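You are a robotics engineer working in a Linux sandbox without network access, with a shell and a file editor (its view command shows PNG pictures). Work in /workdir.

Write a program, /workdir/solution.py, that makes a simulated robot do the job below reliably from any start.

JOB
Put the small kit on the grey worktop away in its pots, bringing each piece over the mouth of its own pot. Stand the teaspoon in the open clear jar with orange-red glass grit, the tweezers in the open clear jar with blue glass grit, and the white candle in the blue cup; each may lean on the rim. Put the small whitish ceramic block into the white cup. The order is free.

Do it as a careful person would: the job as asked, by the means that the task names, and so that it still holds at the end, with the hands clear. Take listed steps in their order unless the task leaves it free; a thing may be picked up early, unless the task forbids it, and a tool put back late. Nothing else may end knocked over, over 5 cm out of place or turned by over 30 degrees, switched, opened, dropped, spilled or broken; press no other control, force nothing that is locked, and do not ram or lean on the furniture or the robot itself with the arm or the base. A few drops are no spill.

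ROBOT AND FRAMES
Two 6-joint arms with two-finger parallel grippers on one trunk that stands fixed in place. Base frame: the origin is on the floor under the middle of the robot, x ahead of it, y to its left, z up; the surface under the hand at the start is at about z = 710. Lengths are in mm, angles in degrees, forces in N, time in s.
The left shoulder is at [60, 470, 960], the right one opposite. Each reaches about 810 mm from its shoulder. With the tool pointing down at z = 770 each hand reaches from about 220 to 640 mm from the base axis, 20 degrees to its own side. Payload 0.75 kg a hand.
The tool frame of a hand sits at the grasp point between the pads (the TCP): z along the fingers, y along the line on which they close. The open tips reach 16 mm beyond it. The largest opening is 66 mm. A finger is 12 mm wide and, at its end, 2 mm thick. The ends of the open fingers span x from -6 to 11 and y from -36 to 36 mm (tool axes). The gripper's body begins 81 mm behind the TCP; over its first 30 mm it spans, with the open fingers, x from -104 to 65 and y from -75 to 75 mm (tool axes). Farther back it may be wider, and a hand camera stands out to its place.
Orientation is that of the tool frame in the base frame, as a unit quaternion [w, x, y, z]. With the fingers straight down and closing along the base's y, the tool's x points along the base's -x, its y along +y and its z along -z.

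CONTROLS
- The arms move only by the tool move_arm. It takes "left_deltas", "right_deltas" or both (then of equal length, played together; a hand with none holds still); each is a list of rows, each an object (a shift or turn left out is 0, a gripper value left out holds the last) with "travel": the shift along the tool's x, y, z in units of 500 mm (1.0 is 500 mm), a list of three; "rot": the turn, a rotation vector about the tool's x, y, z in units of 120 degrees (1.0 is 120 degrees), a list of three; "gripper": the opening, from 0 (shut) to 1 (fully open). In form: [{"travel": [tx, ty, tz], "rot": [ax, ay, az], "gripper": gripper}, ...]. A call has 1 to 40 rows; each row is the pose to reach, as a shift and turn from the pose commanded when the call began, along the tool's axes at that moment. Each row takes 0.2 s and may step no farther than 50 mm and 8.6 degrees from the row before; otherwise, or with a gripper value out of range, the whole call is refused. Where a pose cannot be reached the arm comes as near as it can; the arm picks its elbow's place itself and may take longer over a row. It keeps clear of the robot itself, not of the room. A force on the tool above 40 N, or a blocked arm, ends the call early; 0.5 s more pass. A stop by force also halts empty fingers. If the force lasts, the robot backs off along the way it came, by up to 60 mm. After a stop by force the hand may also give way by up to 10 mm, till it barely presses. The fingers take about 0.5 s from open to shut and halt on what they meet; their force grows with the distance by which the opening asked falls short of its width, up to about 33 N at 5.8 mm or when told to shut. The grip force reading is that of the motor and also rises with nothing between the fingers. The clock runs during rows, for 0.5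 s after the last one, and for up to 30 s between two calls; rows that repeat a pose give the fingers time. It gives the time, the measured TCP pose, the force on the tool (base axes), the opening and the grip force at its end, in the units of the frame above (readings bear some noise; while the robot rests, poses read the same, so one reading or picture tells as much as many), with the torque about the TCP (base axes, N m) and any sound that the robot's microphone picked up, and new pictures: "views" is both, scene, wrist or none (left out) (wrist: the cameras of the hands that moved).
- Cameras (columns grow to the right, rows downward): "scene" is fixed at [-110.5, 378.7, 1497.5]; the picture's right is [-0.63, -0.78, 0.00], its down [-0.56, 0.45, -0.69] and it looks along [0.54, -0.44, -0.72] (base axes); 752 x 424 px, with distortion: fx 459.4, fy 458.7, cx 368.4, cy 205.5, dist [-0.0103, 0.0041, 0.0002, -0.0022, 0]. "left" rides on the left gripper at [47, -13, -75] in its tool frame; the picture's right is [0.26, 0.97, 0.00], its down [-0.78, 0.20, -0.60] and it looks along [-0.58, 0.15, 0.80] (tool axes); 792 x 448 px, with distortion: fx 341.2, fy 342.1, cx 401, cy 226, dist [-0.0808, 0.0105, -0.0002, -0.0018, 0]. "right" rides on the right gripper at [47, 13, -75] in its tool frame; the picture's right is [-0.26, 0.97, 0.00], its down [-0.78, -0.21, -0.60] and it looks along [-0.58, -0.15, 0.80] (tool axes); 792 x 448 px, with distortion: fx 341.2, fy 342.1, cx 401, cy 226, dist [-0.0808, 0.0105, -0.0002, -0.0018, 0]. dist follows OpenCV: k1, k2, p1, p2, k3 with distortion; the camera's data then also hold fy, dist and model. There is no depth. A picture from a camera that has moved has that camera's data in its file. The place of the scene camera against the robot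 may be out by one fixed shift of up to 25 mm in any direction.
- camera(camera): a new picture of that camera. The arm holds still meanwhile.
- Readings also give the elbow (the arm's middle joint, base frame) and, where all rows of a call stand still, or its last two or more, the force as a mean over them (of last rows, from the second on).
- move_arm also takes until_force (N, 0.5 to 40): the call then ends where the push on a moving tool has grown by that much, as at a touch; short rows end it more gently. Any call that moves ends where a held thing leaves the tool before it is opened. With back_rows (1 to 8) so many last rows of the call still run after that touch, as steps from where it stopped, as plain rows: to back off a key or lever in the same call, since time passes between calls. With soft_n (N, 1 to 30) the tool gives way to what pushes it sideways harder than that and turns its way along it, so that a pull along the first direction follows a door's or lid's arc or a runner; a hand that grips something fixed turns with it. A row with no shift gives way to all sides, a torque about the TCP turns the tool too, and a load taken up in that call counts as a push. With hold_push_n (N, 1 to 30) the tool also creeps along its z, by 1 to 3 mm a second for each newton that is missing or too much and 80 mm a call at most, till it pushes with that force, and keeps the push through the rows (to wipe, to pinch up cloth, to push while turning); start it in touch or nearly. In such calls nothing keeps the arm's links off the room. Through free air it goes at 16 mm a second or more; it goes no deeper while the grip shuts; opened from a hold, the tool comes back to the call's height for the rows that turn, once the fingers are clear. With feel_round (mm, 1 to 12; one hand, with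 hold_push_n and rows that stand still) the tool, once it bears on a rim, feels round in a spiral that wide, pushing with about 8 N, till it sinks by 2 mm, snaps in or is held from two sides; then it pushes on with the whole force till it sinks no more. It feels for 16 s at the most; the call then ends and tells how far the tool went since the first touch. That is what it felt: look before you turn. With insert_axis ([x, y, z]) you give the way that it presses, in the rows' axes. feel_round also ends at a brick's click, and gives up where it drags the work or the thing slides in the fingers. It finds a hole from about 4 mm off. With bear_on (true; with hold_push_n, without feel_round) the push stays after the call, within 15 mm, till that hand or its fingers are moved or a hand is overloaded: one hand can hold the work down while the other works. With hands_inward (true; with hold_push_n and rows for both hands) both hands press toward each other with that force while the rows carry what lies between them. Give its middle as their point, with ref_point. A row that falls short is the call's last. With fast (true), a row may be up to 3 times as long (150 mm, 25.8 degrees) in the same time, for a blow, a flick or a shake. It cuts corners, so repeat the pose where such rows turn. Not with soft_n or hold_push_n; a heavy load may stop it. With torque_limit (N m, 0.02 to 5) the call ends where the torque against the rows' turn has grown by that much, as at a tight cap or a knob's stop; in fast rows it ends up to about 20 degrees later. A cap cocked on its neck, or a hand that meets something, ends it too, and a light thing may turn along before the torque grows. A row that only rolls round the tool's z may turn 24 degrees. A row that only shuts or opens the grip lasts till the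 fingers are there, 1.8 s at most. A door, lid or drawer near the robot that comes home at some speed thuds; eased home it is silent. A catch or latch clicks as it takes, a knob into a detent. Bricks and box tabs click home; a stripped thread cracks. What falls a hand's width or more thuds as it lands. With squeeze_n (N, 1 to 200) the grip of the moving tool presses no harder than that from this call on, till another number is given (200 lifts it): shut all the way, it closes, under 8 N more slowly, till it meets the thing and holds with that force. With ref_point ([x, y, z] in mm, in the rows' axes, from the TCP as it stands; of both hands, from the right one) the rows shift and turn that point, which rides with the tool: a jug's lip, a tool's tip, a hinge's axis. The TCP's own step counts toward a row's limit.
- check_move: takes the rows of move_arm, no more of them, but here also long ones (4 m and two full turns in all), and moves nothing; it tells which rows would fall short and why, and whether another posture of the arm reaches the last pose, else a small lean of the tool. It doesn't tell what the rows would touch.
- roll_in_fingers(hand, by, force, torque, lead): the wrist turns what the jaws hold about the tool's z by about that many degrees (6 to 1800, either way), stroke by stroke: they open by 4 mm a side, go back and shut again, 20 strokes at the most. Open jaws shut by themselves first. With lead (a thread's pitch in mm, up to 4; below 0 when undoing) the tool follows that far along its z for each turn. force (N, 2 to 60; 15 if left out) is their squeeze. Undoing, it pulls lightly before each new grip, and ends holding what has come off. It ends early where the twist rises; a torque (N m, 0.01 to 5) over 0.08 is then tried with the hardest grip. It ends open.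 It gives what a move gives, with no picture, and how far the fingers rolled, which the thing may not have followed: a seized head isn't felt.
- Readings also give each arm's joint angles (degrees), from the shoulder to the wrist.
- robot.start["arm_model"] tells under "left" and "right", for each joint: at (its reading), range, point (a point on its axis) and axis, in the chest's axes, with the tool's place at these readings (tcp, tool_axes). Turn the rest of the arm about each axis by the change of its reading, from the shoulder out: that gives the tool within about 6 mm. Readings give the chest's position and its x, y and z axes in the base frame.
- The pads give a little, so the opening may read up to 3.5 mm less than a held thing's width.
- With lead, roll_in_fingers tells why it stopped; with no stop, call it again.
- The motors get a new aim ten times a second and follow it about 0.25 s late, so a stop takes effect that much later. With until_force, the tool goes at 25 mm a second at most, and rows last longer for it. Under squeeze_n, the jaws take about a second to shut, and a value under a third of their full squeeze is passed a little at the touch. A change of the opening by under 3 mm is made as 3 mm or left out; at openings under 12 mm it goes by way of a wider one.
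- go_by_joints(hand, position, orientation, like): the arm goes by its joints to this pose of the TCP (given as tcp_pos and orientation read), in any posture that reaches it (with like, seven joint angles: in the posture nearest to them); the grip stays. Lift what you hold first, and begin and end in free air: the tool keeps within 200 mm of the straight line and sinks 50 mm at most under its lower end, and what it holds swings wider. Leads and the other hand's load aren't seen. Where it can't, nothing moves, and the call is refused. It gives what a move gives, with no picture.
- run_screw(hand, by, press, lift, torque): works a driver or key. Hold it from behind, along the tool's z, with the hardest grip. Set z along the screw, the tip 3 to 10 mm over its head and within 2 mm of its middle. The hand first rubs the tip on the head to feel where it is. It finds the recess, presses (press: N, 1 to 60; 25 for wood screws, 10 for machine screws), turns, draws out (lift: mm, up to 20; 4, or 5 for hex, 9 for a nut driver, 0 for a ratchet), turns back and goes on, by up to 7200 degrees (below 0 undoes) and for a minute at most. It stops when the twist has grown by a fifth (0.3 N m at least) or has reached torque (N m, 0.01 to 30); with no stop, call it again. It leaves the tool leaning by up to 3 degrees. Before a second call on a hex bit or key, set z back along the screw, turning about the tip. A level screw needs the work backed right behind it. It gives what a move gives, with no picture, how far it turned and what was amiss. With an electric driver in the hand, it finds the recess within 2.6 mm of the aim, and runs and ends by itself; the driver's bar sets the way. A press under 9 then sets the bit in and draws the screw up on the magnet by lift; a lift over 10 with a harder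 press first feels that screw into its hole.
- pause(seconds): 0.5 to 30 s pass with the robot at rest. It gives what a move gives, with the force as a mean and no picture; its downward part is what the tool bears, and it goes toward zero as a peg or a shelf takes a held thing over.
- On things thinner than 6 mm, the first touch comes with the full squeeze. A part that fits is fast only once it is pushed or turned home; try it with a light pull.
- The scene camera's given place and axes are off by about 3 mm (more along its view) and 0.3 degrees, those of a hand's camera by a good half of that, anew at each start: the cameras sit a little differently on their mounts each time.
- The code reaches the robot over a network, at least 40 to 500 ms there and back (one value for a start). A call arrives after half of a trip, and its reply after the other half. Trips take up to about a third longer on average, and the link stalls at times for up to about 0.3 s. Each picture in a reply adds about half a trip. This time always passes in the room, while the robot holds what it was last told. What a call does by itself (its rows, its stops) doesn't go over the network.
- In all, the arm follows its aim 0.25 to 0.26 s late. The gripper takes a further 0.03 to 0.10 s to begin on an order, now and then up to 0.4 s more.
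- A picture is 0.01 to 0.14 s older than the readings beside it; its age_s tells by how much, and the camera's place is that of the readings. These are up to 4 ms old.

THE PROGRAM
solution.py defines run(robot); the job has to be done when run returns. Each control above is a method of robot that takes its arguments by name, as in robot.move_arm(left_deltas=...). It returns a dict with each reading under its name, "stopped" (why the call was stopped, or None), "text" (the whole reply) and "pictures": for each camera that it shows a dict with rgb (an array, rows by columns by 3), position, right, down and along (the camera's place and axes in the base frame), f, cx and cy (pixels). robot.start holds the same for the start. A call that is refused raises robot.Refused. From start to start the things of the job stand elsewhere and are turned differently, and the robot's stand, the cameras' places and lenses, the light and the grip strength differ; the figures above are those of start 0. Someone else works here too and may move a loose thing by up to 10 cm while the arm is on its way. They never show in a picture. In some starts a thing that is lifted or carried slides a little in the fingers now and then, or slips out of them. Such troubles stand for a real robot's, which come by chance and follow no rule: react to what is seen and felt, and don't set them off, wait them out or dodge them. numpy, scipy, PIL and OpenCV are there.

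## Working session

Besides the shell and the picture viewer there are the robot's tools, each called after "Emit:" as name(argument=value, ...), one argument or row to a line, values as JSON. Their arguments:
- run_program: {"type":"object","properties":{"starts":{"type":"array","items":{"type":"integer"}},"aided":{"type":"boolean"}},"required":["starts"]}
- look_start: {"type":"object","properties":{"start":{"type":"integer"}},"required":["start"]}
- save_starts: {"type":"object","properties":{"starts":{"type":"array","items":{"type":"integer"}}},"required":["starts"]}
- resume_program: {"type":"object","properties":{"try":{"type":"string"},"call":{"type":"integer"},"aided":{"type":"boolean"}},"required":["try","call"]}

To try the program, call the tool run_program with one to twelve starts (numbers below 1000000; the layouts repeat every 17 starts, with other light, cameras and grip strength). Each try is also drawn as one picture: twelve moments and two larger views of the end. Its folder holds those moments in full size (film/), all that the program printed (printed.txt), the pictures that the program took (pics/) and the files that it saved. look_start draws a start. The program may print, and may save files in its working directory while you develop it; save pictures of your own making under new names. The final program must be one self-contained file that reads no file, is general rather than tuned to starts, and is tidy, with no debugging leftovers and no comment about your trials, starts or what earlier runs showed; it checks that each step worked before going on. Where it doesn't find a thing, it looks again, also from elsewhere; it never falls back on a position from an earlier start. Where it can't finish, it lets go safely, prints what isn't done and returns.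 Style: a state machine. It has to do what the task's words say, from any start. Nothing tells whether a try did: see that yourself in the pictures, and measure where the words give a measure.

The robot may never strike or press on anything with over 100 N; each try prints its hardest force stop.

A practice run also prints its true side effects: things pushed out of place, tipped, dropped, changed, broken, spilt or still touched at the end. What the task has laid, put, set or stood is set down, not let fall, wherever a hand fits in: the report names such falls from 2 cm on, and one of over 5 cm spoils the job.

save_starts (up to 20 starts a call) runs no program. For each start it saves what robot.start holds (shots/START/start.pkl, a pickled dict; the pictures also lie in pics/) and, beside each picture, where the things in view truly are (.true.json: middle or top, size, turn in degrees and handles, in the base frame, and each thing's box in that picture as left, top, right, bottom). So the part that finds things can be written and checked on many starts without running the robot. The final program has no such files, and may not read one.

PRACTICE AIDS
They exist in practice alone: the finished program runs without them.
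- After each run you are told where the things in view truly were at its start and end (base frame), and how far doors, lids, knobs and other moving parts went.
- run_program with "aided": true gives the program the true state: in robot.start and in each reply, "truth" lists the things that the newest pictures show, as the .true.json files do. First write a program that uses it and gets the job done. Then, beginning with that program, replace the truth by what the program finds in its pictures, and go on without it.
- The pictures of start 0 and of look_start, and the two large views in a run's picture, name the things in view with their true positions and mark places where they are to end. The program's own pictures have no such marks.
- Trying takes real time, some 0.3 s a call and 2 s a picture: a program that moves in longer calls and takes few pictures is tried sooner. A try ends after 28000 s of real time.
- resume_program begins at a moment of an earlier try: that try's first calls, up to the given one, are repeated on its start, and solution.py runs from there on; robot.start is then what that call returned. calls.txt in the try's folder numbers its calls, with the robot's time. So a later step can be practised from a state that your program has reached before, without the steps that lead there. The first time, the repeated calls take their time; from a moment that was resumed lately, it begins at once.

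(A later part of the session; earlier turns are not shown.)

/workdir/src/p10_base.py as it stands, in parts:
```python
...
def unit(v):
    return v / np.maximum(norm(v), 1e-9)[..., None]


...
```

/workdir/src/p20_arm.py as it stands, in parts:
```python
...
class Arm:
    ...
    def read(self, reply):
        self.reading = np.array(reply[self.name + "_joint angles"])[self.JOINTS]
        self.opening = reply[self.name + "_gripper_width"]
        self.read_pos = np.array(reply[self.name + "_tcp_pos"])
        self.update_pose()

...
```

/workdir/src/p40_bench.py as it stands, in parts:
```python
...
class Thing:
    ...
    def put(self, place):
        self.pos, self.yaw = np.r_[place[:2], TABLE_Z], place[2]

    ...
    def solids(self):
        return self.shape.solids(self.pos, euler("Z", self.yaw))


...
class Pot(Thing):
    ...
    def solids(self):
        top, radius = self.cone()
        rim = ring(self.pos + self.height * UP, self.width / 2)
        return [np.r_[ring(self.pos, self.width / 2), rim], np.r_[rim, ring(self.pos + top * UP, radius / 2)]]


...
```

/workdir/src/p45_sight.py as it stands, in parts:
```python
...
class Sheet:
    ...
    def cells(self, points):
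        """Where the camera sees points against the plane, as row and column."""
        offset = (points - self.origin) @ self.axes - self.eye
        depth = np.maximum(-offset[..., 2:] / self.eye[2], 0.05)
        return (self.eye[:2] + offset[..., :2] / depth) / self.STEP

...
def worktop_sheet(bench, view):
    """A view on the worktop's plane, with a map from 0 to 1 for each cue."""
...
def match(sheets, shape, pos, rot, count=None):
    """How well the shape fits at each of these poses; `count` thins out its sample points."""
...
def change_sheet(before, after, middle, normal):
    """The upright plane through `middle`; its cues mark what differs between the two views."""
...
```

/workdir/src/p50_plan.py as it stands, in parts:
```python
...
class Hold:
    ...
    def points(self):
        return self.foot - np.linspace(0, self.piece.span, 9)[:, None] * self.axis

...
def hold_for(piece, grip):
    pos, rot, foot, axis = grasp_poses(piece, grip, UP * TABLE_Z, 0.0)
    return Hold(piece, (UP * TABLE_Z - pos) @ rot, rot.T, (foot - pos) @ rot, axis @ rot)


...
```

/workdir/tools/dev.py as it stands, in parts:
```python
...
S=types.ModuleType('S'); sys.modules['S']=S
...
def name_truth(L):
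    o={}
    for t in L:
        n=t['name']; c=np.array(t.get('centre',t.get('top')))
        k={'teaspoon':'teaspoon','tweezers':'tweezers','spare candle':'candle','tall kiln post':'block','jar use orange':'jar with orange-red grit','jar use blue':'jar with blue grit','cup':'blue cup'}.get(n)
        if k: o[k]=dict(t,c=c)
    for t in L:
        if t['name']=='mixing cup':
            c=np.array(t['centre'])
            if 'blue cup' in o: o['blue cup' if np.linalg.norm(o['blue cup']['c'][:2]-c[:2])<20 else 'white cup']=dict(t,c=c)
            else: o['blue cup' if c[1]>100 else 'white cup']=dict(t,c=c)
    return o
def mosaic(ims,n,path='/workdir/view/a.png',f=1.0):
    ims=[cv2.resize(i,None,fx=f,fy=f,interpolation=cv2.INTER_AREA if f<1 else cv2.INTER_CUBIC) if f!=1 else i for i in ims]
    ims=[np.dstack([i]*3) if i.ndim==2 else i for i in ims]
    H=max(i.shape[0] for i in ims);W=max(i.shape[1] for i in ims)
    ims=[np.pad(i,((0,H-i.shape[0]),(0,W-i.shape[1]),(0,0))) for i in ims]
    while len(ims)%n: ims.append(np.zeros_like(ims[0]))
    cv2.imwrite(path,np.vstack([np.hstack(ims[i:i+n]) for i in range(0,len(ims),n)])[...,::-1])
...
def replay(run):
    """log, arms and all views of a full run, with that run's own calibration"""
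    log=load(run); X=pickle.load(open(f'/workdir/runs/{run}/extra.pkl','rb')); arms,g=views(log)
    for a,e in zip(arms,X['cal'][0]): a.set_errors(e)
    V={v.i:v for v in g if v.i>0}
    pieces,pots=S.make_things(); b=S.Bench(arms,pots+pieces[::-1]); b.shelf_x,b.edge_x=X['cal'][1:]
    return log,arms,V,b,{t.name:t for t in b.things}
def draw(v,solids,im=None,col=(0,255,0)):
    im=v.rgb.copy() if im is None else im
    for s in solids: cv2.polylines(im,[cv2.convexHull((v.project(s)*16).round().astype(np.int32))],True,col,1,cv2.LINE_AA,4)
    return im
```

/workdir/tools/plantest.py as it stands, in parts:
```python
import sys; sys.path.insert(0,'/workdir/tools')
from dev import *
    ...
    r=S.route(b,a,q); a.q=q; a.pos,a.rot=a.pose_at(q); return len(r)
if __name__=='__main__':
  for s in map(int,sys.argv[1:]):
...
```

```bash
cd /workdir && for s in 4 5; do grep -v "0.00 0.00" runs/011_start$s/notes.txt | cut -c1-150 | grep -v "find jar\|find .* cup\|recheck jar\|recheck .* cup\|STATE [ACGLRWS]\|\] at [39]" | awk '!/find/ || /block|\[98\]/' ; echo; done
```

```text
[98] find candle 0 [308.6 330.4 360.5] [4.4 9.3 4.7]
[98] find block 0 [ 303.6 -101.9   62.3] [5.9 9.4 6.4 2.3 5.3 7.3]
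[98] find teaspoon 0 [328.6  72.8  97.2] [5.9 7.6 7.6]
[98] find tweezers 0 [285.2 239.2 178.6] [4.2 8.3 4.3]
[98] plan tweezers left [  0. 150.  10.   0.   0.  33.   5.] 16.56 False
[102] recheck tweezers [-0.2  0.1 -0.3] 0.81 0.49
[104] recheck tweezers [-0.3  0.2 -0.2] 0.81 0.43
[106] at 5 [ 1.3 -0.2 -0.5] TRUE [281.0, 240.0, 711.0] yaw 178.0 tilt 0 z [710.0, 712.0]
[106] recheck tweezers [ 0.2  0.5 -0.2] 0.84 0.42
[107] touch 1.00 [-0.3  0.3 -0.6] [ 5.2 -1.5 10. ]
[108] touch 2.70 [-0.2  0.3 -0.7] [ 5.  -2.3 12.9]
[109] touch 4.40 [ 0.1  0.  -0.7] [-16.7  10.6  14. ]
[111] shut 16.10 [ 0.7 -0.5 -0.8] [-11.5   6.5   6.8]
[121] upright [-3.3  9.6  4.7] 0.43 0.89
[121] hold 16.10 [ -0.1   0.7 140. ] TRUE [421.0, 108.0, 927.0] yaw -162.0 tilt 90 z [848.0, 1007.0]
[124] upright [ 6.   6.2 -4.5] 0.43 0.96
[124] hold 16.10 [-2.8 -0.6 97.4] TRUE [421.0, 107.0, 894.0] yaw 144.0 tilt 87 z [815.0, 974.0]
[126] upright [ 0.3  0.1 -1.3] 0.31 0.87
[126] hold 16.10 [ 0.7 -0.4 10.8] TRUE [424.0, 108.0, 808.0] yaw 137.0 tilt 87 z [728.0, 887.0]
[136] upright [-15.3   2.5  -9.2] 0.62 1.00
[136] check TRUE [433.0, 100.0, 791.0] yaw 142.0 tilt 76 z [714.0, 869.0]
[136] plan teaspoon right [  0.  110.   16.  -10.    1.   28.    6.3] 15.67 True
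[141] recheck teaspoon [ 5.5 -2.  -5.5] 0.52 0.70
[143] recheck teaspoon [ 2.   0.7 -1.2] 0.72 0.95
[145] at 5 [ 2.1  0.4 -0. ] TRUE [324.0, 70.0, 717.0] yaw 97.0 tilt 0 z [710.0, 724.0]
[145] recheck teaspoon [ 0.   0.7 -0.2] 0.63 0.95
[146] touch 1.00 [2.2 1.4 0.5] [ -7.5 -18.3   9.2]
[147] touch 2.70 [2.1 1.4 0.4] [2.9 1.4 6.9]
[150] touch 1.00 [-0.   1.4  1.2] [-2.2 -4.2  6.5]
[151] touch 2.70 [0.5 1.3 1.2] [-0.9 -1.4 13.8]
[153] shut 7.10 [-0.4  1.2 -0.7] [3.2 6.6 6.5]
[160] plan teaspoon right [  0. 127.  25.   0.   1.  28.   0.] 20.92 False
[164] recheck teaspoon [ 0.9 -5.4  0.7] 0.76 0.87
[166] recheck teaspoon [-1.2  0.3 -0.8] 0.73 0.94
[168] at 5 [-0.1  0.5  0. ] TRUE [309.0, 98.0, 717.0] yaw 91.0 tilt 0 z [710.0, 724.0]
[168] recheck teaspoon [-0.7 -4.7  0.4] 0.67 0.84
[169] touch 1.00 [0.2 2.3 0.6] [5.7 9.7 8.9]
[170] touch 2.70 [0.3 2.3 0.6] [3.5 4.2 9.6]
[172] shut 8.40 [2.6 1.4 0.4] [5.  7.  4.4]
[180] upright [-4.1 11.2  0. ] 0.43 0.80
[180] hold 8.40 [  0.7  -1.2 141. ] TRUE [454.0, -16.0, 918.0] yaw 68.0 tilt 91 z [848.0, 988.0]
[183] upright [ 1.8 -5.1  0.2] 0.51 0.73
[183] hold 8.40 [  0.3   0.3 141.2] TRUE [452.0, -10.0, 929.0] yaw 92.0 tilt 96 z [859.0, 1000.0]
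[186] upright [11.2  3.  -0.7] 0.31 0.91
[186] hold 8.40 [ 0.4 -0.5 96.7] TRUE [452.0, -13.0, 880.0] yaw 88.0 tilt 94 z [810.0, 950.0]
[197] upright [ 2.7 -8.4  2.1] 0.68 0.83
[197] hold 8.40 [  1.9  -0.3 142.2] TRUE [454.0, -11.0, 926.0] yaw 94.0 tilt 94 z [856.0, 996.0]
[200] upright [-0.6 -0.2 -0. ] 0.63 0.84
[200] hold 8.40 [  1.4  -0.  141.2] TRUE [454.0, -17.0, 917.0] yaw 75.0 tilt 91 z [847.0, 987.0]
[202] upright [-0.5  3.8 -0.1] 0.58 0.84
[202] hold 8.40 [ 0.2 -1.  97.6] TRUE [452.0, -17.0, 872.0] yaw 88.0 tilt 92 z [802.0, 942.0]
[204] upright [-3.5 -3.3  1.4] 0.44 0.77
[204] hold 8.40 [ 2.6  1.7 12. ] TRUE [453.0, -16.0, 786.0] yaw 97.0 tilt 91 z [716.0, 856.0]
[212] upright [15.3 -1.6  5.8] 0.32 1.00
[212] check TRUE [447.0, -3.0, 788.0] yaw -71.0 tilt 79 z [718.0, 859.0]
[212] plan block right [ 1. 48.  0.  0.  0. 46.  0.] 24.90 False
[216] recheck block [-0.5  0.7  0.4] 0.88 1.00
[218] recheck block [-0.4  0.2 -1.8] 0.81 1.00
[220] at 5 [ 0.8 -1.2 -0.1] TRUE [299.0, -102.0, 735.0] yaw 63.0 tilt 0 z [710.0, 760.0]
[220] recheck block [ 0.5 -0.7  0.2] 0.73 1.00
[224] shut 25.10 [-0.2  1.1  1.2] [ 0.8  1.3 -2.3]
[232] upright [-0.6  3.8 -0.3] 0.68 0.50
[232] hold 25.10 [-1.6  0.5 82.4] TRUE [449.0, -271.0, 816.0] yaw 141.0 tilt 0 z [790.0, 841.0]
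[236] upright [-37.5  -4.6  -0.6] 0.61 0.48
[236] hold 25.10 [-2.5  1.3 38.7] TRUE [447.0, -270.0, 775.0] yaw 141.0 tilt 0 z [750.0, 801.0]
[244] upright [ 4.  -0.2 -1.5] 0.67 0.55
[244] hold 25.10 [-1.7  0.7 82.8] TRUE [448.0, -270.0, 819.0] yaw 142.0 tilt 1 z [794.0, 844.0]
[248] upright [21.5 -0.3  0.3] 0.35 0.44
[248] hold 25.10 [-1.4 -1.  39.5] TRUE [448.0, -272.0, 776.0] yaw 142.0 tilt 4 z [750.0, 802.0]
[255] upright [-4.1  0.1  0.3] 0.65 0.52
[255] hold 25.10 [-0.6 -1.9 82.3] TRUE [450.0, -273.0, 819.0] yaw 131.0 tilt 4 z [793.0, 845.0]
[258] upright [-31.9   8.5   0. ] 0.43 0.70
[258] hold 25.10 [-1.8 -0.9 39.2] TRUE [447.0, -273.0, 776.0] yaw 131.0 tilt 1 z [751.0, 801.0]
[265] upright [ 2.7  0.1 -0.2] 0.69 0.56
[265] hold 25.10 [-1.  -1.  82.7] TRUE [449.0, -273.0, 819.0] yaw 141.0 tilt 1 z [794.0, 844.0]
[269] upright [21.8 -0.2 -0.2] 0.34 0.44
[269] hold 25.10 [-1.4 -0.9 39. ] TRUE [448.0, -272.0, 776.0] yaw 141.0 tilt 2 z [750.0, 801.0]
[276] upright [ 2.   0.4 -1.4] 0.66 0.58
[276] hold 25.10 [-2.1  0.2 82.1] TRUE [448.0, -271.0, 819.0] yaw 141.0 tilt 2 z [793.0, 844.0]
[280] upright [29.1 -4.6 -0.3] 0.59 0.36
[280] hold 25.10 [-0.9 -0.9 39.1] TRUE [448.0, -273.0, 776.0] yaw 141.0 tilt 5 z [750.0, 802.0]
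[287] upright [-4.1 -0.6  1.1] 0.66 0.51
[287] hold 25.10 [-0.8 -2.2 82.3] TRUE [449.0, -274.0, 819.0] yaw 131.0 tilt 4 z [793.0, 845.0]
[290] upright [-33.1   7.9   0.3] 0.44 0.70
[290] hold 25.10 [-2.3 -0.9 38.6] TRUE [447.0, -273.0, 775.0] yaw 131.0 tilt 0 z [750.0, 800.0]
[297] upright [2.5 0.2 0. ] 0.66 0.57
[297] hold 25.10 [-2.   0.6 82.4] TRUE [447.0, -271.0, 819.0] yaw 141.0 tilt 0 z [794.0, 844.0]
[303] upright [17.7 -0.2  0.5] 0.30 0.42
[303] hold 25.10 [-1.6 -1.4 39.9] TRUE [448.0, -272.0, 776.0] yaw 141.0 tilt 3 z [750.0, 802.0]
[305] TROUBLE the block can't be brought to its pot
[346] find block 0 [ 314.8 -348.2   57.9] [ 3.3  9.4  3.7  0.7 -0.1  0.3]
[346] plan candle left [ 0.  75.  25.  12.   1.  38.   2.1] 9.45 False
[351] recheck candle [ 0.4 -1.4 -0.7] 0.92 0.52
[353] recheck candle [-0.3  1.2  0. ] 0.97 0.78
[355] at 5 [ 1.8 -0.7 -1.4] TRUE [303.0, 330.0, 719.0] yaw -90.0 tilt 90 z [709.0, 729.0]
[355] recheck candle [ 1.9  0.  -0.2] 0.90 0.88
[356] touch 1.00 [ 0.2 -0.7  0.2] [-11.9   6.   22.2]
[357] touch 2.70 [ 0.1 -0.7  0.1] [-12.2   7.8  24.9]
[358] STOPPED move_arm stopped in row 3 (left hand): the force on the tool passed its limit at 40 N (the readings are from after the stop); the comman
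[358] TROUBLE the left arm stopped: stopped in row 3 (left hand): the force on the tool passed its limit at 40 N (the readings are from after the stop
[393] find block 0 [ 315.6 -348.5   58.7] [ 3.2  9.4  3.6  0.7 -0.   0.5]
[393] plan candle left [ 0. 65.  0.  0.  1. 38.  0.] 24.80 True
[398] recheck candle [ 0.7 -0.5 -0.5] 0.97 0.76
[400] recheck candle [ 0.3  1.  -0.1] 0.92 0.78
[402] at 5 [ 1.6  0.1 -0.2] TRUE [303.0, 330.0, 719.0] yaw -90.0 tilt 90 z [709.0, 729.0]
[402] recheck candle [ 0.7 -0.2  0. ] 0.85 0.77
[403] touch 1.00 [ 0.6  0.2 -0.6] [-7.7  5.8 11.8]
[404] touch 2.70 [ 0.6  0.1 -0.7] [-12.6   7.5  19.3]
[405] touch 4.40 [ 0.7 -0.  -0.7] [-13.7   9.1  23.6]
[407] shut 16.40 [ 1.1 -0.4 -0.6] [-7.9  4.8  8.4]
[414] plan candle left [ 0. 85. 25.  0.  0. 38.  0.] 22.64 False
[419] recheck candle [-0.2  4.8  0.2] 0.93 0.99
[421] recheck candle [2.2 0.2 0.7] 0.77 0.78
[423] at 5 [ 1.3 -0.2  0.4] TRUE [311.0, 319.0, 719.0] yaw -180.0 tilt 90 z [709.0, 729.0]
[423] recheck candle [-0.7 -0.8 -0.5] 0.75 0.71
[424] touch 1.00 [ 0.2 -0.3 -1.4] [-9.   3.6 10.3]
[425] touch 2.70 [ 0.8 -0.2 -1.4] [-0.2  1.3 10.6]
[426] touch 4.40 [ 0.9 -0.2 -1.5] [-0.5  0.5 18.8]
[427] touch 6.10 [ 1.9 -0.1 -1.5] [-15.   10.2  33.7]
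[429] shut 16.40 [-0.2 -0.7 -1.7] [-14.8   3.7  14.3]
[438] upright [ 0.4 -0.5  0.1] 0.58 0.58
[438] hold 16.40 [ 0.   0.5 82.9] TRUE [442.0, 297.0, 862.0] yaw -20.0 tilt 0 z [794.0, 929.0]
[440] upright [ 2.8  4.  -1.6] 0.43 0.59
[440] hold 16.40 [ 0.5 -1.  39.6] TRUE [443.0, 296.0, 818.0] yaw -20.0 tilt 1 z [750.0, 885.0]
[442] upright [ 13.7 -18.3  -0.7] 0.34 0.55
[442] hold 16.40 [ 0.1 -1.   4.4] TRUE [442.0, 296.0, 782.0] yaw -20.0 tilt 0 z [715.0, 849.0]
[450] upright [-1.5 -2.  -2.2] 0.37 1.00
[450] check TRUE [442.0, 295.0, 781.0] yaw -20.0 tilt 0 z [714.0, 848.0]
[480] find block 0 [ 315.5 -348.2   59.5] [3.2 9.4 3.6 3.2 4.9 7.2]
[480] STATE FINISH 

[98] find candle 0 [311.5 276.5 359.7] [4.8 9.3 5.3]
[98] find block 0 [ 337.3 -379.7   43.7] [3.4 8.6 4.4 2.3 6.8 5.1]
[98] find teaspoon 0 [ 395.9 -107.3   82.4] [6.4 8.4 7.2]
[98] find tweezers 0 [323.2  40.5 183.2] [6.6 8.5 6.7]
[98] plan tweezers left [ 0. 90.  0.  0.  1. 30.  0.] 23.69 True
[103] recheck tweezers [ 0.5  0.2 -0.3] 0.75 0.78
[105] recheck tweezers [0. 0. 0.] 0.78 0.79
[107] at 5 [ 0.7 -1.6  0.6] TRUE [319.0, 44.0, 711.0] yaw -177.0 tilt 0 z [710.0, 712.0]
[107] recheck tweezers [ 0.3 -0.2  0. ] 0.72 0.80
[108] touch 1.00 [ 0.9 -2.2  0.9] [-8.5 13.9  4.3]
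[109] touch 2.70 [ 0.6 -1.1 -2.2] [-9.9 15.6  4.8]
[110] touch 4.40 [ 0.8 -1.3 -2.4] [ 10.8 -13.    7.1]
[111] touch 6.10 [ 0.9 -1.3 -2.2] [ 2.4 -0.7 12.1]
[113] shut 9.70 [ 0.4 -0.5 -2.4] [ 1.2 -1.3  3.9]
[120] plan tweezers left [  0. 150.  15.   0.   0.  33.   4.] 19.96 False
[125] recheck tweezers [ 0.9 -3.   0. ] 0.86 0.57
[127] recheck tweezers [0.5 0.  1. ] 0.83 0.50
[129] at 5 [ 0.2  0.4 -0.9] TRUE [311.0, 36.0, 711.0] yaw -89.0 tilt 0 z [710.0, 712.0]
[129] recheck tweezers [0.5 1.2 0.3] 0.79 0.46
[130] touch 1.00 [-0.6  0.6 -2. ] [-1.4  1.1  8.2]
[131] touch 2.70 [ 0.3  0.3 -1.9] [-8.8 11.3 14.1]
[132] touch 4.40 [ 0.6 -0.1 -2.2] [-10.6  14.6  14.7]
[133] touch 6.10 [ 0.9 -0.2 -2.2] [-12.7  19.6  15.9]
[135] shut 16.10 [ 0.2 -3.  -2. ] [-4.7  5.4  6.1]
[144] upright [-2.   8.4  1.1] 0.55 0.89
[144] hold 16.10 [ -1.6  -1.7 141.7] TRUE [482.0, 53.0, 934.0] yaw -80.0 tilt 90 z [854.0, 1014.0]
[147] upright [-0.5  0.5  1.6] 0.62 0.88
[147] hold 16.10 [-1.9  0.  96.9] TRUE [480.0, 54.0, 897.0] yaw -153.0 tilt 88 z [817.0, 977.0]
[149] upright [-0.4  7.3  0. ] 0.63 0.87
[149] hold 16.10 [-2.2  1.9  8.7] TRUE [479.0, 55.0, 809.0] yaw -149.0 tilt 88 z [729.0, 889.0]
[157] upright [-6.9  0.9 -1.5] 0.69 1.00
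[157] check TRUE [495.0, 61.0, 791.0] yaw -155.0 tilt 76 z [713.0, 869.0]
[157] plan teaspoon right [  0. 127.  25.   0.   1.  28.   0.] 20.92 False
[162] recheck teaspoon [ 1.2 -1.  -2.1] 0.80 0.90
[164] recheck teaspoon [-0.7  1.2  2.1] 0.78 0.96
[166] at 5 [ 3.2  0.3 -1.3] TRUE [391.0, -104.0, 717.0] yaw 82.0 tilt 0 z [710.0, 724.0]
[166] recheck teaspoon [-0.2 -4.2 -0.2] 0.69 0.78
[167] touch 1.00 [ 0.7  0.6 -1.3] [5.9 3.8 6.8]
[168] touch 2.70 [ 1.2  0.5 -1.5] [-13.1  -9.3  11.1]
[169] touch 4.40 [ 1.7  0.4 -1.4] [ 3.   0.1 10.9]
[171] shut 8.40 [-1.1  0.9 -1.4] [-0.7 -0.4  9.4]
[180] upright [40.3  5.7  1. ] 0.59 0.60
[180] hold 8.40 [  2.    0.2 146. ] TRUE [478.0, -12.0, 938.0] yaw 101.0 tilt 132 z [882.0, 995.0]
[182] upright [-1.2 -0.2  2. ] 0.60 0.89
[182] hold 8.40 [  0.7  -1.5 141. ] TRUE [486.0, -59.0, 922.0] yaw 106.0 tilt 91 z [852.0, 992.0]
[186] upright [-1.5  5.5  1.4] 0.64 0.93
[186] hold 8.40 [  2.   -1.1 102.1] TRUE [485.0, -58.0, 882.0] yaw 102.0 tilt 93 z [812.0, 952.0]
[188] upright [-0.   6.5 -1.1] 0.58 0.95
[188] hold 8.40 [ 1.1 -1.7 10.2] TRUE [486.0, -60.0, 791.0] yaw 100.0 tilt 93 z [721.0, 861.0]
[197] upright [7.3 7.3 2.4] 0.49 1.00
[197] check TRUE [476.0, -47.0, 791.0] yaw -46.0 tilt 80 z [720.0, 862.0]
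[197] plan block right [ 0. 48.  0.  0.  0. 46.  0.] 25.00 False
[202] recheck block [ 3.6 -0.7  1.4] 0.80 1.00
[204] recheck block [-1.8 -9.   1.2] 0.12 1.00
[204] TROUBLE the block is not where it was
[239] find block 0 [ 337.7 -381.1   40.2] [2.6 9.2 3.  1.7 6.7 3.5]
[239] plan block right [ 0. 48.  0.  0.  1. 46.  0.] 25.00 False
[244] recheck block [-0.7 -2.1  0.5] 0.91 1.00
[246] recheck block [-0.7 -0.3  0.6] 0.85 1.00
[248] at 5 [-2.2 -1.7 -2.2] TRUE [337.0, -379.0, 735.0] yaw -45.0 tilt 0 z [710.0, 760.0]
[248] recheck block [0.9 0.5 1.8] 0.76 1.00
[252] shut 25.30 [ 0.3 -0.4  1. ] [ 9.9  1.4 -1.5]
[259] upright [ 6.9 -2.2  4.5] 0.65 0.45
[259] hold 25.30 [-0.9 -0.9 83.1] TRUE [434.0, -309.0, 817.0] yaw -88.0 tilt 0 z [792.0, 842.0]
[261] upright [-6.1  3.5  3.3] 0.61 0.54
[261] hold 25.30 [-0.3  0.1 83.9] TRUE [442.0, -308.0, 817.0] yaw -88.0 tilt 7 z [790.0, 843.0]
[263] upright [-0.6 -2.8  0.5] 0.70 0.52
[263] hold 25.30 [-0.4  0.2 83.1] TRUE [442.0, -308.0, 818.0] yaw -88.0 tilt 1 z [793.0, 843.0]
[266] upright [32.2  8.9  0.6] 0.37 0.80
[266] hold 25.30 [-1.8 -0.2 39.5] TRUE [441.0, -308.0, 771.0] yaw -88.0 tilt 0 z [746.0, 797.0]
[273] upright [1.8 6.3 1.5] 0.65 0.65
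[273] hold 25.30 [-1.5 -1.5 82.7] TRUE [441.0, -309.0, 814.0] yaw -88.0 tilt 1 z [789.0, 839.0]
[276] upright [33.3  7.5 -1.2] 0.39 0.88
[276] hold 25.30 [-1.4  0.5 39.7] TRUE [444.0, -307.0, 778.0] yaw -88.0 tilt 2 z [753.0, 804.0]
[283] upright [-2.9 -5.7  0.8] 0.75 0.57
[283] hold 25.30 [-1.3 -1.5 82.2] TRUE [444.0, -309.0, 821.0] yaw -89.0 tilt 2 z [795.0, 846.0]
[286] upright [26.8 13.7  0.8] 0.41 0.86
[286] hold 25.30 [-1.7  0.4 39.5] TRUE [443.0, -307.0, 772.0] yaw -88.0 tilt 1 z [746.0, 797.0]
[293] upright [ 1.6 -0.2 -0.7] 0.74 0.55
[293] hold 25.30 [-1.1 -1.8 82.7] TRUE [444.0, -309.0, 814.0] yaw -89.0 tilt 1 z [789.0, 839.0]
[296] upright [29.9 11.6 -0.7] 0.53 0.84
[296] hold 25.30 [-2.   0.3 39.2] TRUE [443.0, -308.0, 772.0] yaw -89.0 tilt 1 z [746.0, 797.0]
[303] upright [0.2 4.9 1.6] 0.64 0.65
[303] hold 25.30 [-0.7 -1.3 82.3] TRUE [443.0, -309.0, 814.0] yaw -89.0 tilt 0 z [789.0, 839.0]
[307] upright [28.  13.5 -0.3] 0.44 0.92
[307] hold 25.30 [-1.6 -0.7 39.1] TRUE [445.0, -309.0, 777.0] yaw -89.0 tilt 1 z [751.0, 802.0]
[314] upright [-1.7 -4.5 -0.4] 0.78 0.59
[314] hold 25.30 [-1.6 -1.  82.5] TRUE [445.0, -309.0, 819.0] yaw -89.0 tilt 1 z [794.0, 845.0]
[318] upright [30.4 17.   0.6] 0.45 0.92
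[318] hold 25.30 [-0.4 -2.4 40. ] TRUE [445.0, -310.0, 772.0] yaw -88.0 tilt 1 z [747.0, 798.0]
[320] TROUBLE the block can't be brought to its pot
[361] find block 0 [ 317.6 -346.8   62.4] [3.2 9.3 3.8 1.9 6.5 4.5]
[361] plan candle left [ 0.  75.  25.  12.   1.  38.   2.1] 17.40 False
[366] recheck candle [0. 0. 0.] 0.92 0.55
[368] recheck candle [ 0.6  0.5 -0.7] 0.96 0.81
[370] at 5 [-1.5  1.9 -2.2] TRUE [303.0, 280.0, 719.0] yaw -90.0 tilt 90 z [709.0, 729.0]
[370] recheck candle [3.5 0.  0.5] 0.86 0.95
[371] touch 1.00 [-1.  -1.5 -0.1] [-13.1   8.8  17.5]
[372] touch 2.70 [-0.9 -1.7 -0.2] [-15.5   9.7  21.9]
[373] touch 4.40 [-1.  -2.6 -0.5] [-20.    9.2  30.6]
[376] touch 1.00 [-0.3 -3.5  0.6] [-3.3 -4.6 13.8]
[377] touch 2.70 [-0.3 -3.5  0.6] [-5.5 -1.8 17.3]
[379] shut 16.50 [-0.2 -3.2 -1.5] [ 0.5 -6.   8.4]
[388] upright [ 0.4 -6.5  0.6] 0.52 0.71
[388] hold 16.50 [ 1.2  1.5 82.8] TRUE [459.0, 167.0, 865.0] yaw 6.0 tilt 1 z [798.0, 932.0]
[392] upright [-2.9  2.7 -1.7] 0.43 0.65
[392] hold 16.50 [ 0.8  0.7 39.8] TRUE [457.0, 167.0, 815.0] yaw 6.0 tilt 1 z [748.0, 883.0]
[394] upright [-23.   -5.1   0.6] 0.32 0.63
[394] hold 16.50 [ 1.6 -0.6  5.7] TRUE [458.0, 166.0, 781.0] yaw 6.0 tilt 1 z [714.0, 848.0]
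[402] upright [-0.3 -5.3 -0.2] 0.40 1.00
[402] check TRUE [458.0, 167.0, 781.0] yaw 6.0 tilt 0 z [714.0, 848.0]
[432] find block 0 [ 317.  -346.7   62.8] [3.1 9.3 3.8 1.8 6.6 4.4]
[432] STATE FINISH 
```

```bash
cd /workdir && cat > tools/holdtest.py <<'E'
import sys; sys.path.insert(0,'/workdir/tools')
from dev import *
import re
KEY={"candle": "spare candle", "block": "tall kiln post"}
def cases(run):
    """(kind, index, piece, arm, grip, before, after, pos, rot, truth, bench) for each hold/check look"""
    log,arms,V,b,T=replay(run); A={a.name:a for a in arms}
    for l in open(f'/workdir/runs/{run}/notes.txt'):
        m=re.match(r'\[(\d+)\] (\w+) (.*)',l)
        if not m: continue
        i,k,rest=int(m[1]),m[2],m[3]
        if k=='find':
            n=re.match(r'(.*?) (\d) \[(.*?)\] \[(.*?)\]',rest); t=T[n[1]]
            if float(n[4].split()[1+3*int(n[2])])>10*t.CONTRAST and not (t.pos is not None and isinstance(t,S.Pot) and i>98 and False): vars(t).update(t.forms[int(n[2])]); t.put(np.array(n[3].split(),float))
        if k=='plan':
            n=re.match(r'(\w+) (\w+) \[(.*?)\]',rest); p,a,g=T[n[1]],A[n[2]],np.array(n[3].split(),float)
        if k=='STATE' and rest.startswith('CARRY'): before=V[max(j for j in V if j<=i)]
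        if k in('hold','check'):
            j=max(j for j in V if j<=i); r=log[j][2]
            if k=='hold':
                for x in arms: x.read(r)
            t=[t for t in r.get('truth') or [] if t['name']==KEY.get(p.name,p.name)]
            yield types.SimpleNamespace(kind=k,i=j,piece=p,arm=a,grip=g,before=before,after=V[j],pos=a.pos.copy(),rot=a.rot.copy(),truth=t[0] if t else None,bench=b,run=run)
def show(sheet,solids=(),cue='pale'):
    im=np.clip(np.exp(sheet.colour)-8,0,255).astype(np.uint8); im[~sheet.valid]=im[~sheet.valid]//3+np.array([50,0,0],np.uint8)
    c=np.dstack([(sheet.cues[cue]*255).astype(np.uint8)]*3); c[~sheet.valid]=(70,0,0)
    o=[]
    for x in (im,c):
        x=cv2.resize(x,None,fx=2,fy=2)
        for col,ss in solids:
            for s in ss: cv2.polylines(x,[cv2.convexHull(((sheet.cells(s)[:,::-1]*2+.5)*16).round().astype(np.int32))],True,col,1,cv2.LINE_AA,4)
        o.append(np.rot90(x[90:-90,90:-60]))
    return np.hstack(o)
if __name__=='__main__':
    ims=[]
    for spec in sys.argv[1:]:
        run,idx=spec.split(':'); idx=list(map(int,idx.split(',')))
        for c in cases(run):
            if c.i not in idx or c.kind!='hold': continue
            h=S.hold_for(c.piece,c.grip); mid=c.pos+c.rot@h.points().mean(0)
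            sh=S.change_sheet(c.before,c.after,mid,S.unit(c.rot[:,1]*[1,1,0]))
            im=show(sh,[((0,255,0),(c.piece.profile or c.piece.shape).solids(c.pos+c.rot@h.pos,c.rot@h.rot))]).copy(); cv2.putText(im,f'{run[4:]} {c.i}',(5,15),0,.5,(255,255,0)); ims.append(im)
    mosaic(ims,3)
E
python tools/holdtest.py 011_start4:121,180,186,232,236,438,442 011_start5:144,259,388 011_start3:383,129
```

```text
(no output)
```

View /workdir/view/a.png

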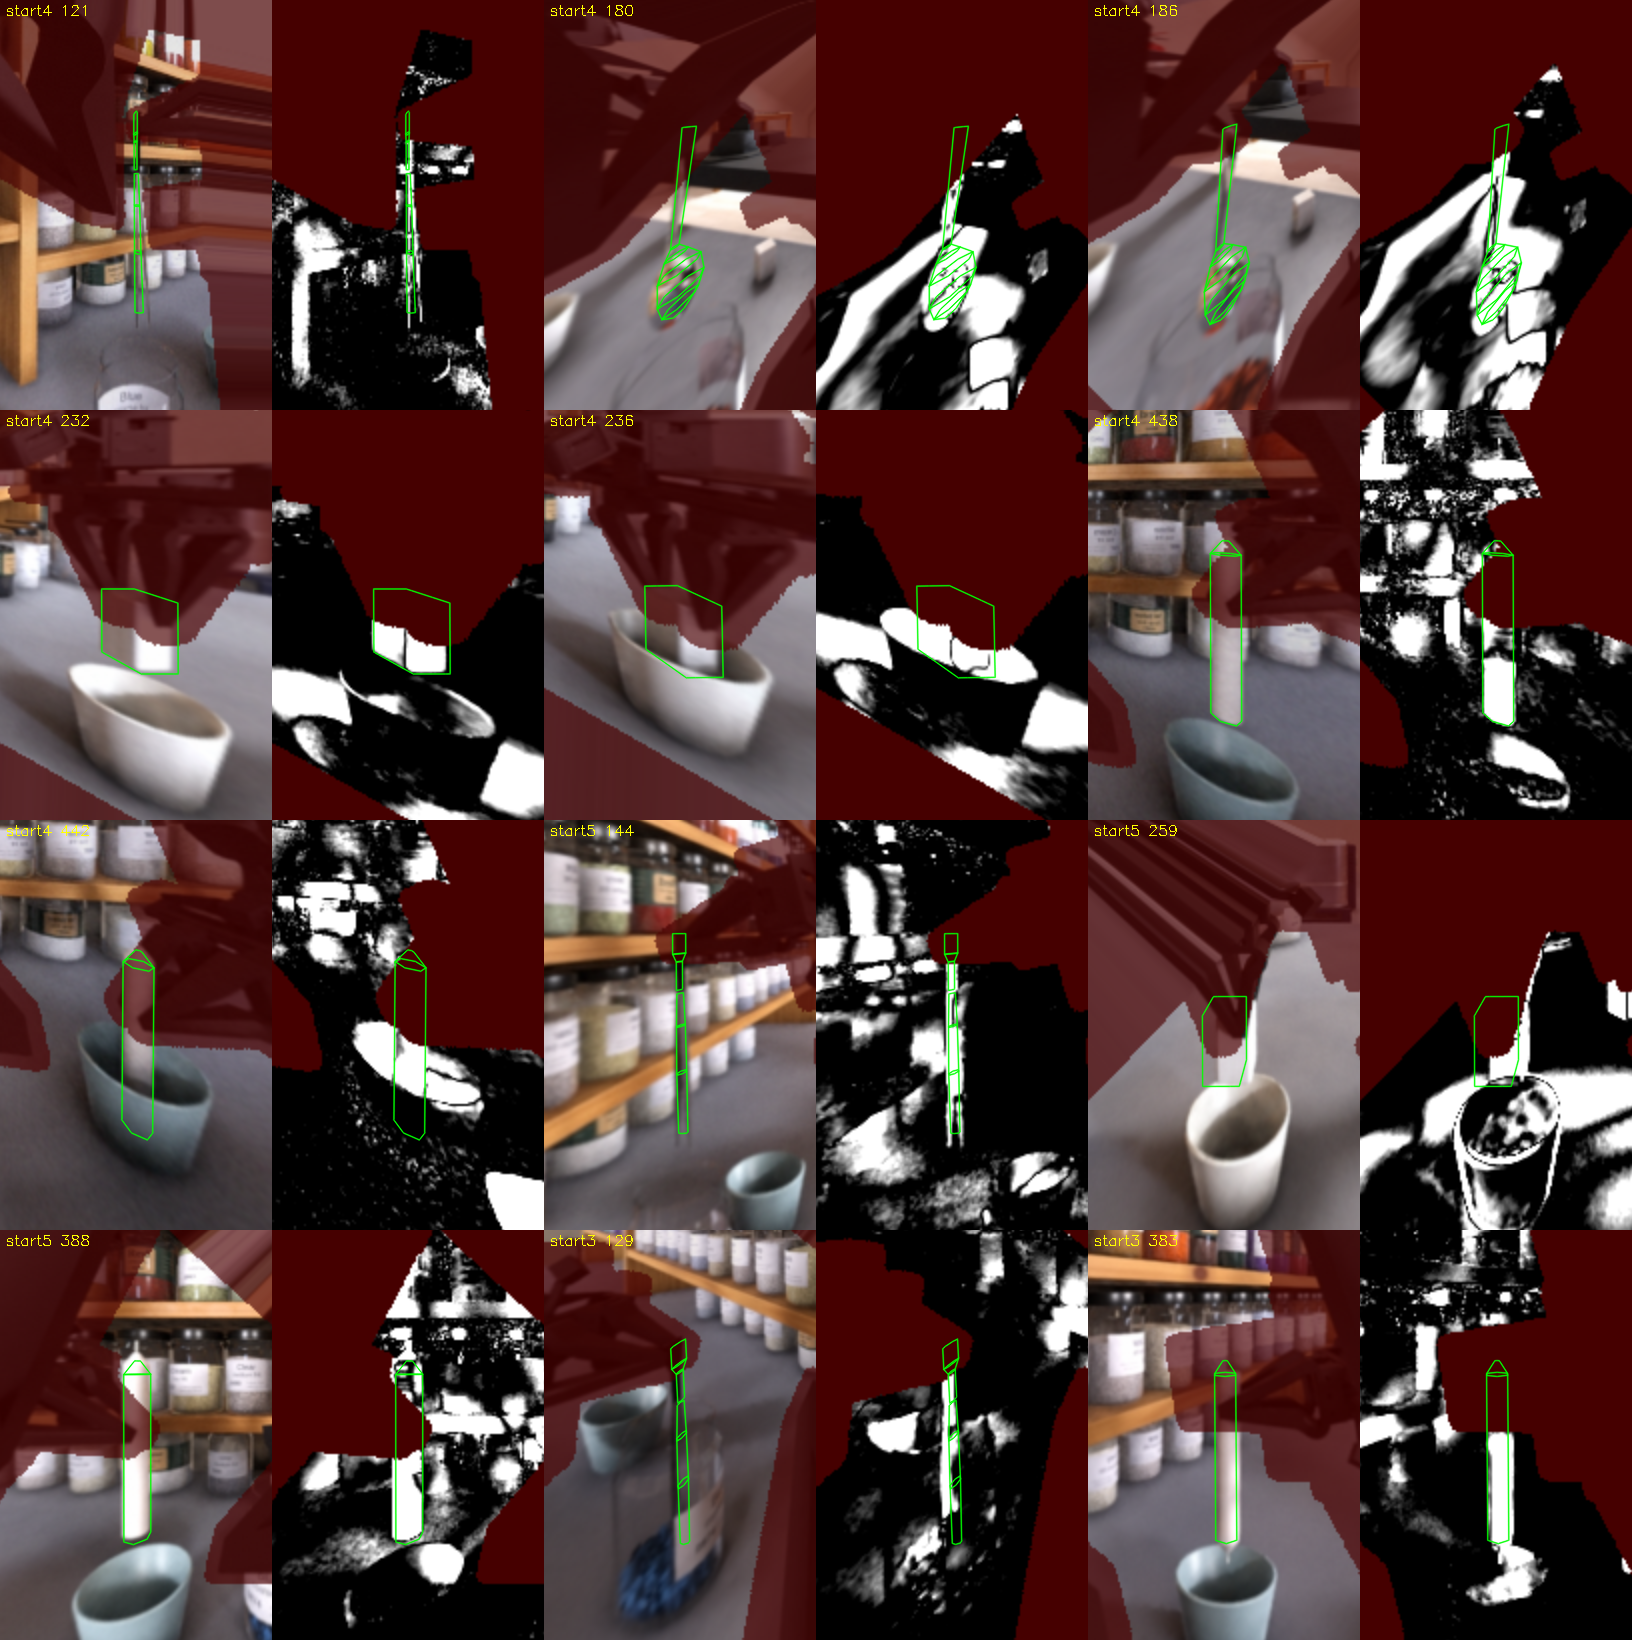

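```bash
cd /workdir && cat > /tmp/v2.py <<'E'
import sys; sys.path.insert(0,'/workdir/tools')
from dev import *
log,arms,V,b,T=replay('011_start5')
for i in range(254,262): print(i,log[i][0],np.array(log[i][2]['left_joint angles']),np.array(log[i][2]['right_joint angles']),np.array(log[i][2]['left_ft_force']))
blk=T['block']; blk.put([337.3+3.6,-379.7-.7,45]); 
ims=[draw(V[202],blk.solids()),draw(V[204],blk.solids()),V[259].rgb]
l3,a3,V3,b3,T3=replay('011_start3')
c=T3['candle']; c.put([353,380.7,0])
ims+=[V3[364].rgb,V3[368].rgb,V3[383].rgb]
crops=[]
for i,v in V3.items():
    if 50<i<99 or i in(364,366):
        sh=S.worktop_sheet(b3,v); r,cc=sh.cells(c.pos+9*S.UP).astype(int)
        if 0<r<sh.valid.shape[0] and 0<cc<sh.valid.shape[1]-40 and sh.valid[r,cc]:
            im=np.clip(np.exp(sh.colour)-8,0,255).astype(np.uint8); q=np.dstack([(sh.cues['pale']*255).astype(np.uint8)]*3); q[~sh.valid]=(70,0,0)
            crops.append(cv2.resize(np.hstack([im[:110,cc-16:cc+16],q[:110,cc-16:cc+16]]),None,fx=4,fy=4))
mosaic(ims,2); a=cv2.imread('/workdir/view/a.png')[...,::-1]; cr=np.hstack(crops)[:,:a.shape[1]]; cr=np.pad(cr,((0,0),(0,a.shape[1]-cr.shape[1]),(0,0))); cv2.imwrite('/workdir/view/a.png',np.vstack([a,cr])[...,::-1])
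E
python /tmp/v2.py
```

```text
254 move_arm [ 26.3  -5.9   0.   90.4   0.8 114.8  11.3] [ 17.3   2.7   0.  130.4   1.5  47.8 -27.5] [11.9 -6.2  5.8]
255 go_by_joints [ 44.8  17.7   0.   85.   -3.7  56.7 -70.2] [ 17.3   2.7   0.  130.4   1.5  47.8 -27.5] [-11.4  11.6  -2.7]
256 go_by_joints [  63.3   41.2    0.    79.8   -8.4   -1.5 -151.4] [ 17.3   2.7   0.  130.4   1.5  47.8 -27.5] [-4.6 16.5  5.1]
257 move_arm [  63.3   41.2    0.    79.8   -7.5   -1.6 -152.2] [ 17.3   2.7   0.  130.4   1.5  47.8 -27.5] [-5.1 15.9  4. ]
258 go_by_joints [  63.4   41.3    0.    79.6   -1.3   -1.7 -158.3] [ 22.8  21.2   0.  104.4   1.3  55.4  20.7] [-4.2  9.2  3.3]
259 move_arm [  63.4   41.3    0.    79.6   -0.8   -1.7 -158.7] [ 22.8  21.4   0.  104.2   1.3  55.5  20.7] [-4.3  9.6  4.3]
260 move_arm [  63.4   41.3    0.    79.6    0.1   -1.7 -159.7] [ 23.9  19.    0.  108.6  -2.4  47.3  24. ] [-4.   8.5  4.1]
261 move_arm [  63.4   41.3    0.    79.6    0.1   -1.7 -159.7] [ 23.9  19.    0.  108.6  -2.5  47.2  24.2] [-4.5  8.1  4.3]
```

View /workdir/view/a.png

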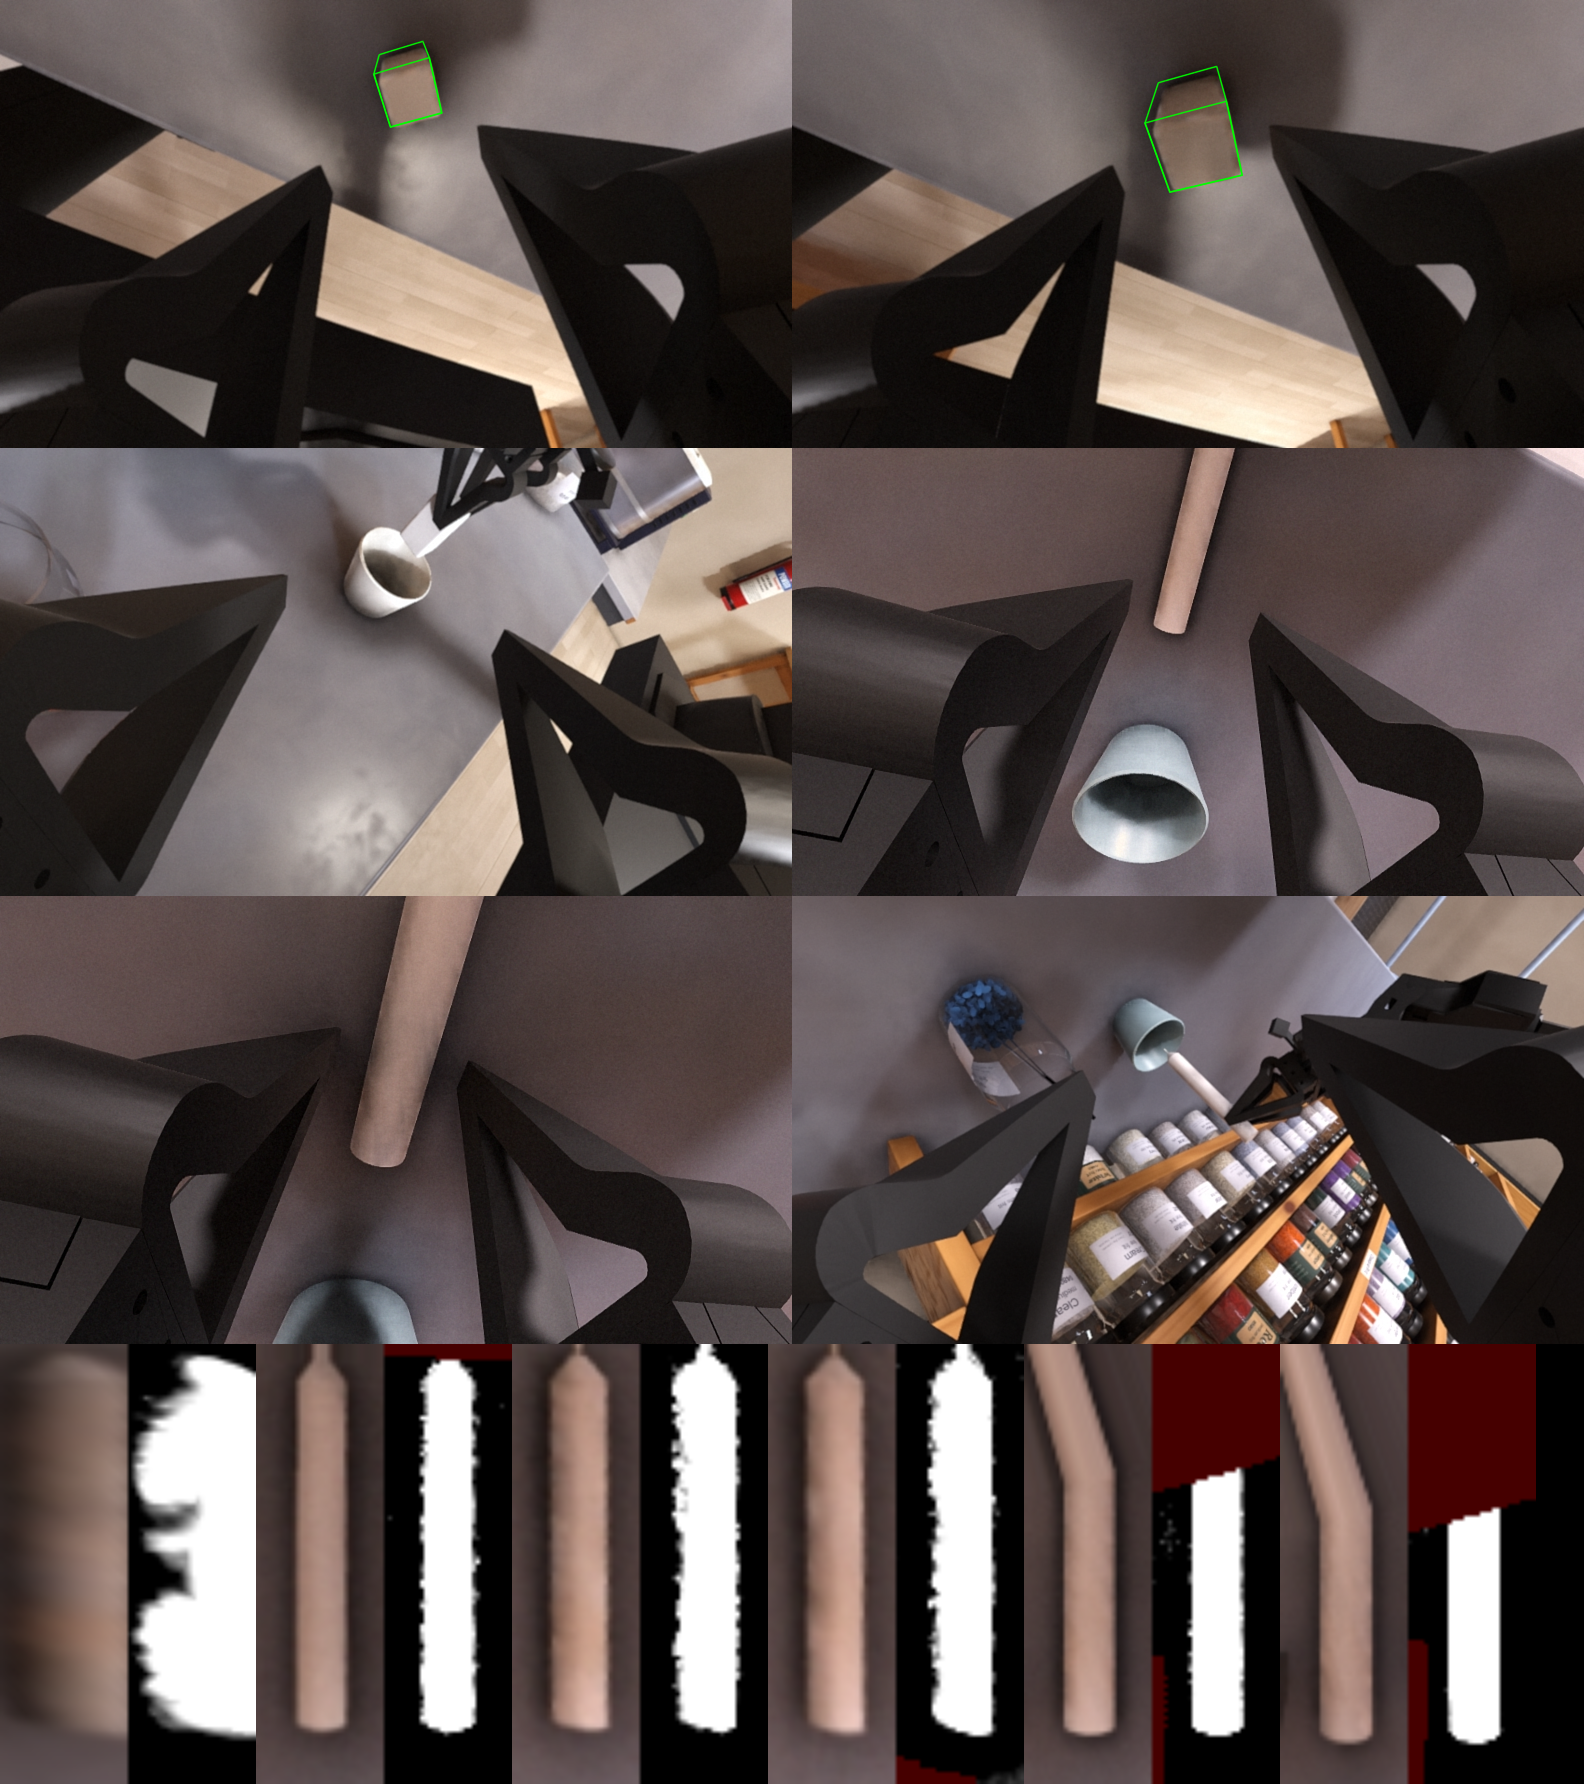

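```bash
cd /workdir && cat > /tmp/v3.py <<'E'
import sys; sys.path.insert(0,'/workdir/tools')
from dev import *
l3,a3,V3,b3,T3=replay('011_start3')
c=T3['teaspoon']; c.put([331,31,199.5])
ims=[draw(V3[147],c.solids())]; c.put([329,35,190]); ims+=[draw(V3[194],c.solids())]
crops=[]
c.put([331,31,199.5])
for i,v in V3.items():
    if 50<i<99 or i in(143,145,147):
        sh=S.worktop_sheet(b3,v); r,cc=sh.cells(c.pos+9*S.UP).astype(int)
        if 0<r<sh.valid.shape[0] and 0<cc<sh.valid.shape[1]-40 and sh.valid[r,cc]:
            im=np.clip(np.exp(sh.colour)-8,0,255).astype(np.uint8); q=np.dstack([(sh.cues['metal']*255).astype(np.uint8)]*3); q[~sh.valid]=(70,0,0)
            o=[]
            for x in(im,q):
                x=cv2.resize(x[:100,cc-20:cc+28],None,fx=4,fy=4)
                for s in c.solids(): cv2.polylines(x,[cv2.convexHull((((sh.cells(s)-[0,cc-20])[:,::-1]*4+1.5)*16).round().astype(np.int32))],True,(0,255,0),1,cv2.LINE_AA,4)
                o.append(x)
            crops.append(np.hstack(o))
mosaic(ims,2); a=cv2.imread('/workdir/view/a.png')[...,::-1]; mosaic(crops[-8:],4); cr=cv2.imread('/workdir/view/a.png')[...,::-1]; cr=np.pad(cr,((0,0),(0,a.shape[1]-cr.shape[1]),(0,0))); cv2.imwrite('/workdir/view/a.png',np.vstack([a,cr])[...,::-1])
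for i in range(147,152): print(i,[ (t.get('centre'),t.get('yaw'),t.get('tilt')) for t in l3[i][2].get('truth') or [] if t['name']=='teaspoon'], l3[i][2]['left_gripper_width'])
E
python /tmp/v3.py
```

```text
147 [([328.0, 30.0, 717.0], -161.0, 0)] 28.2
148 [([328.0, 30.0, 717.0], -161.0, 0)] 28.3
149 [([328.0, 30.0, 717.0], -161.0, 0)] 28.2
150 [([320.0, 33.0, 717.0], -168.0, 13)] 0.0
151 [([320.0, 34.0, 717.0], -168.0, 18)] 27.8
```

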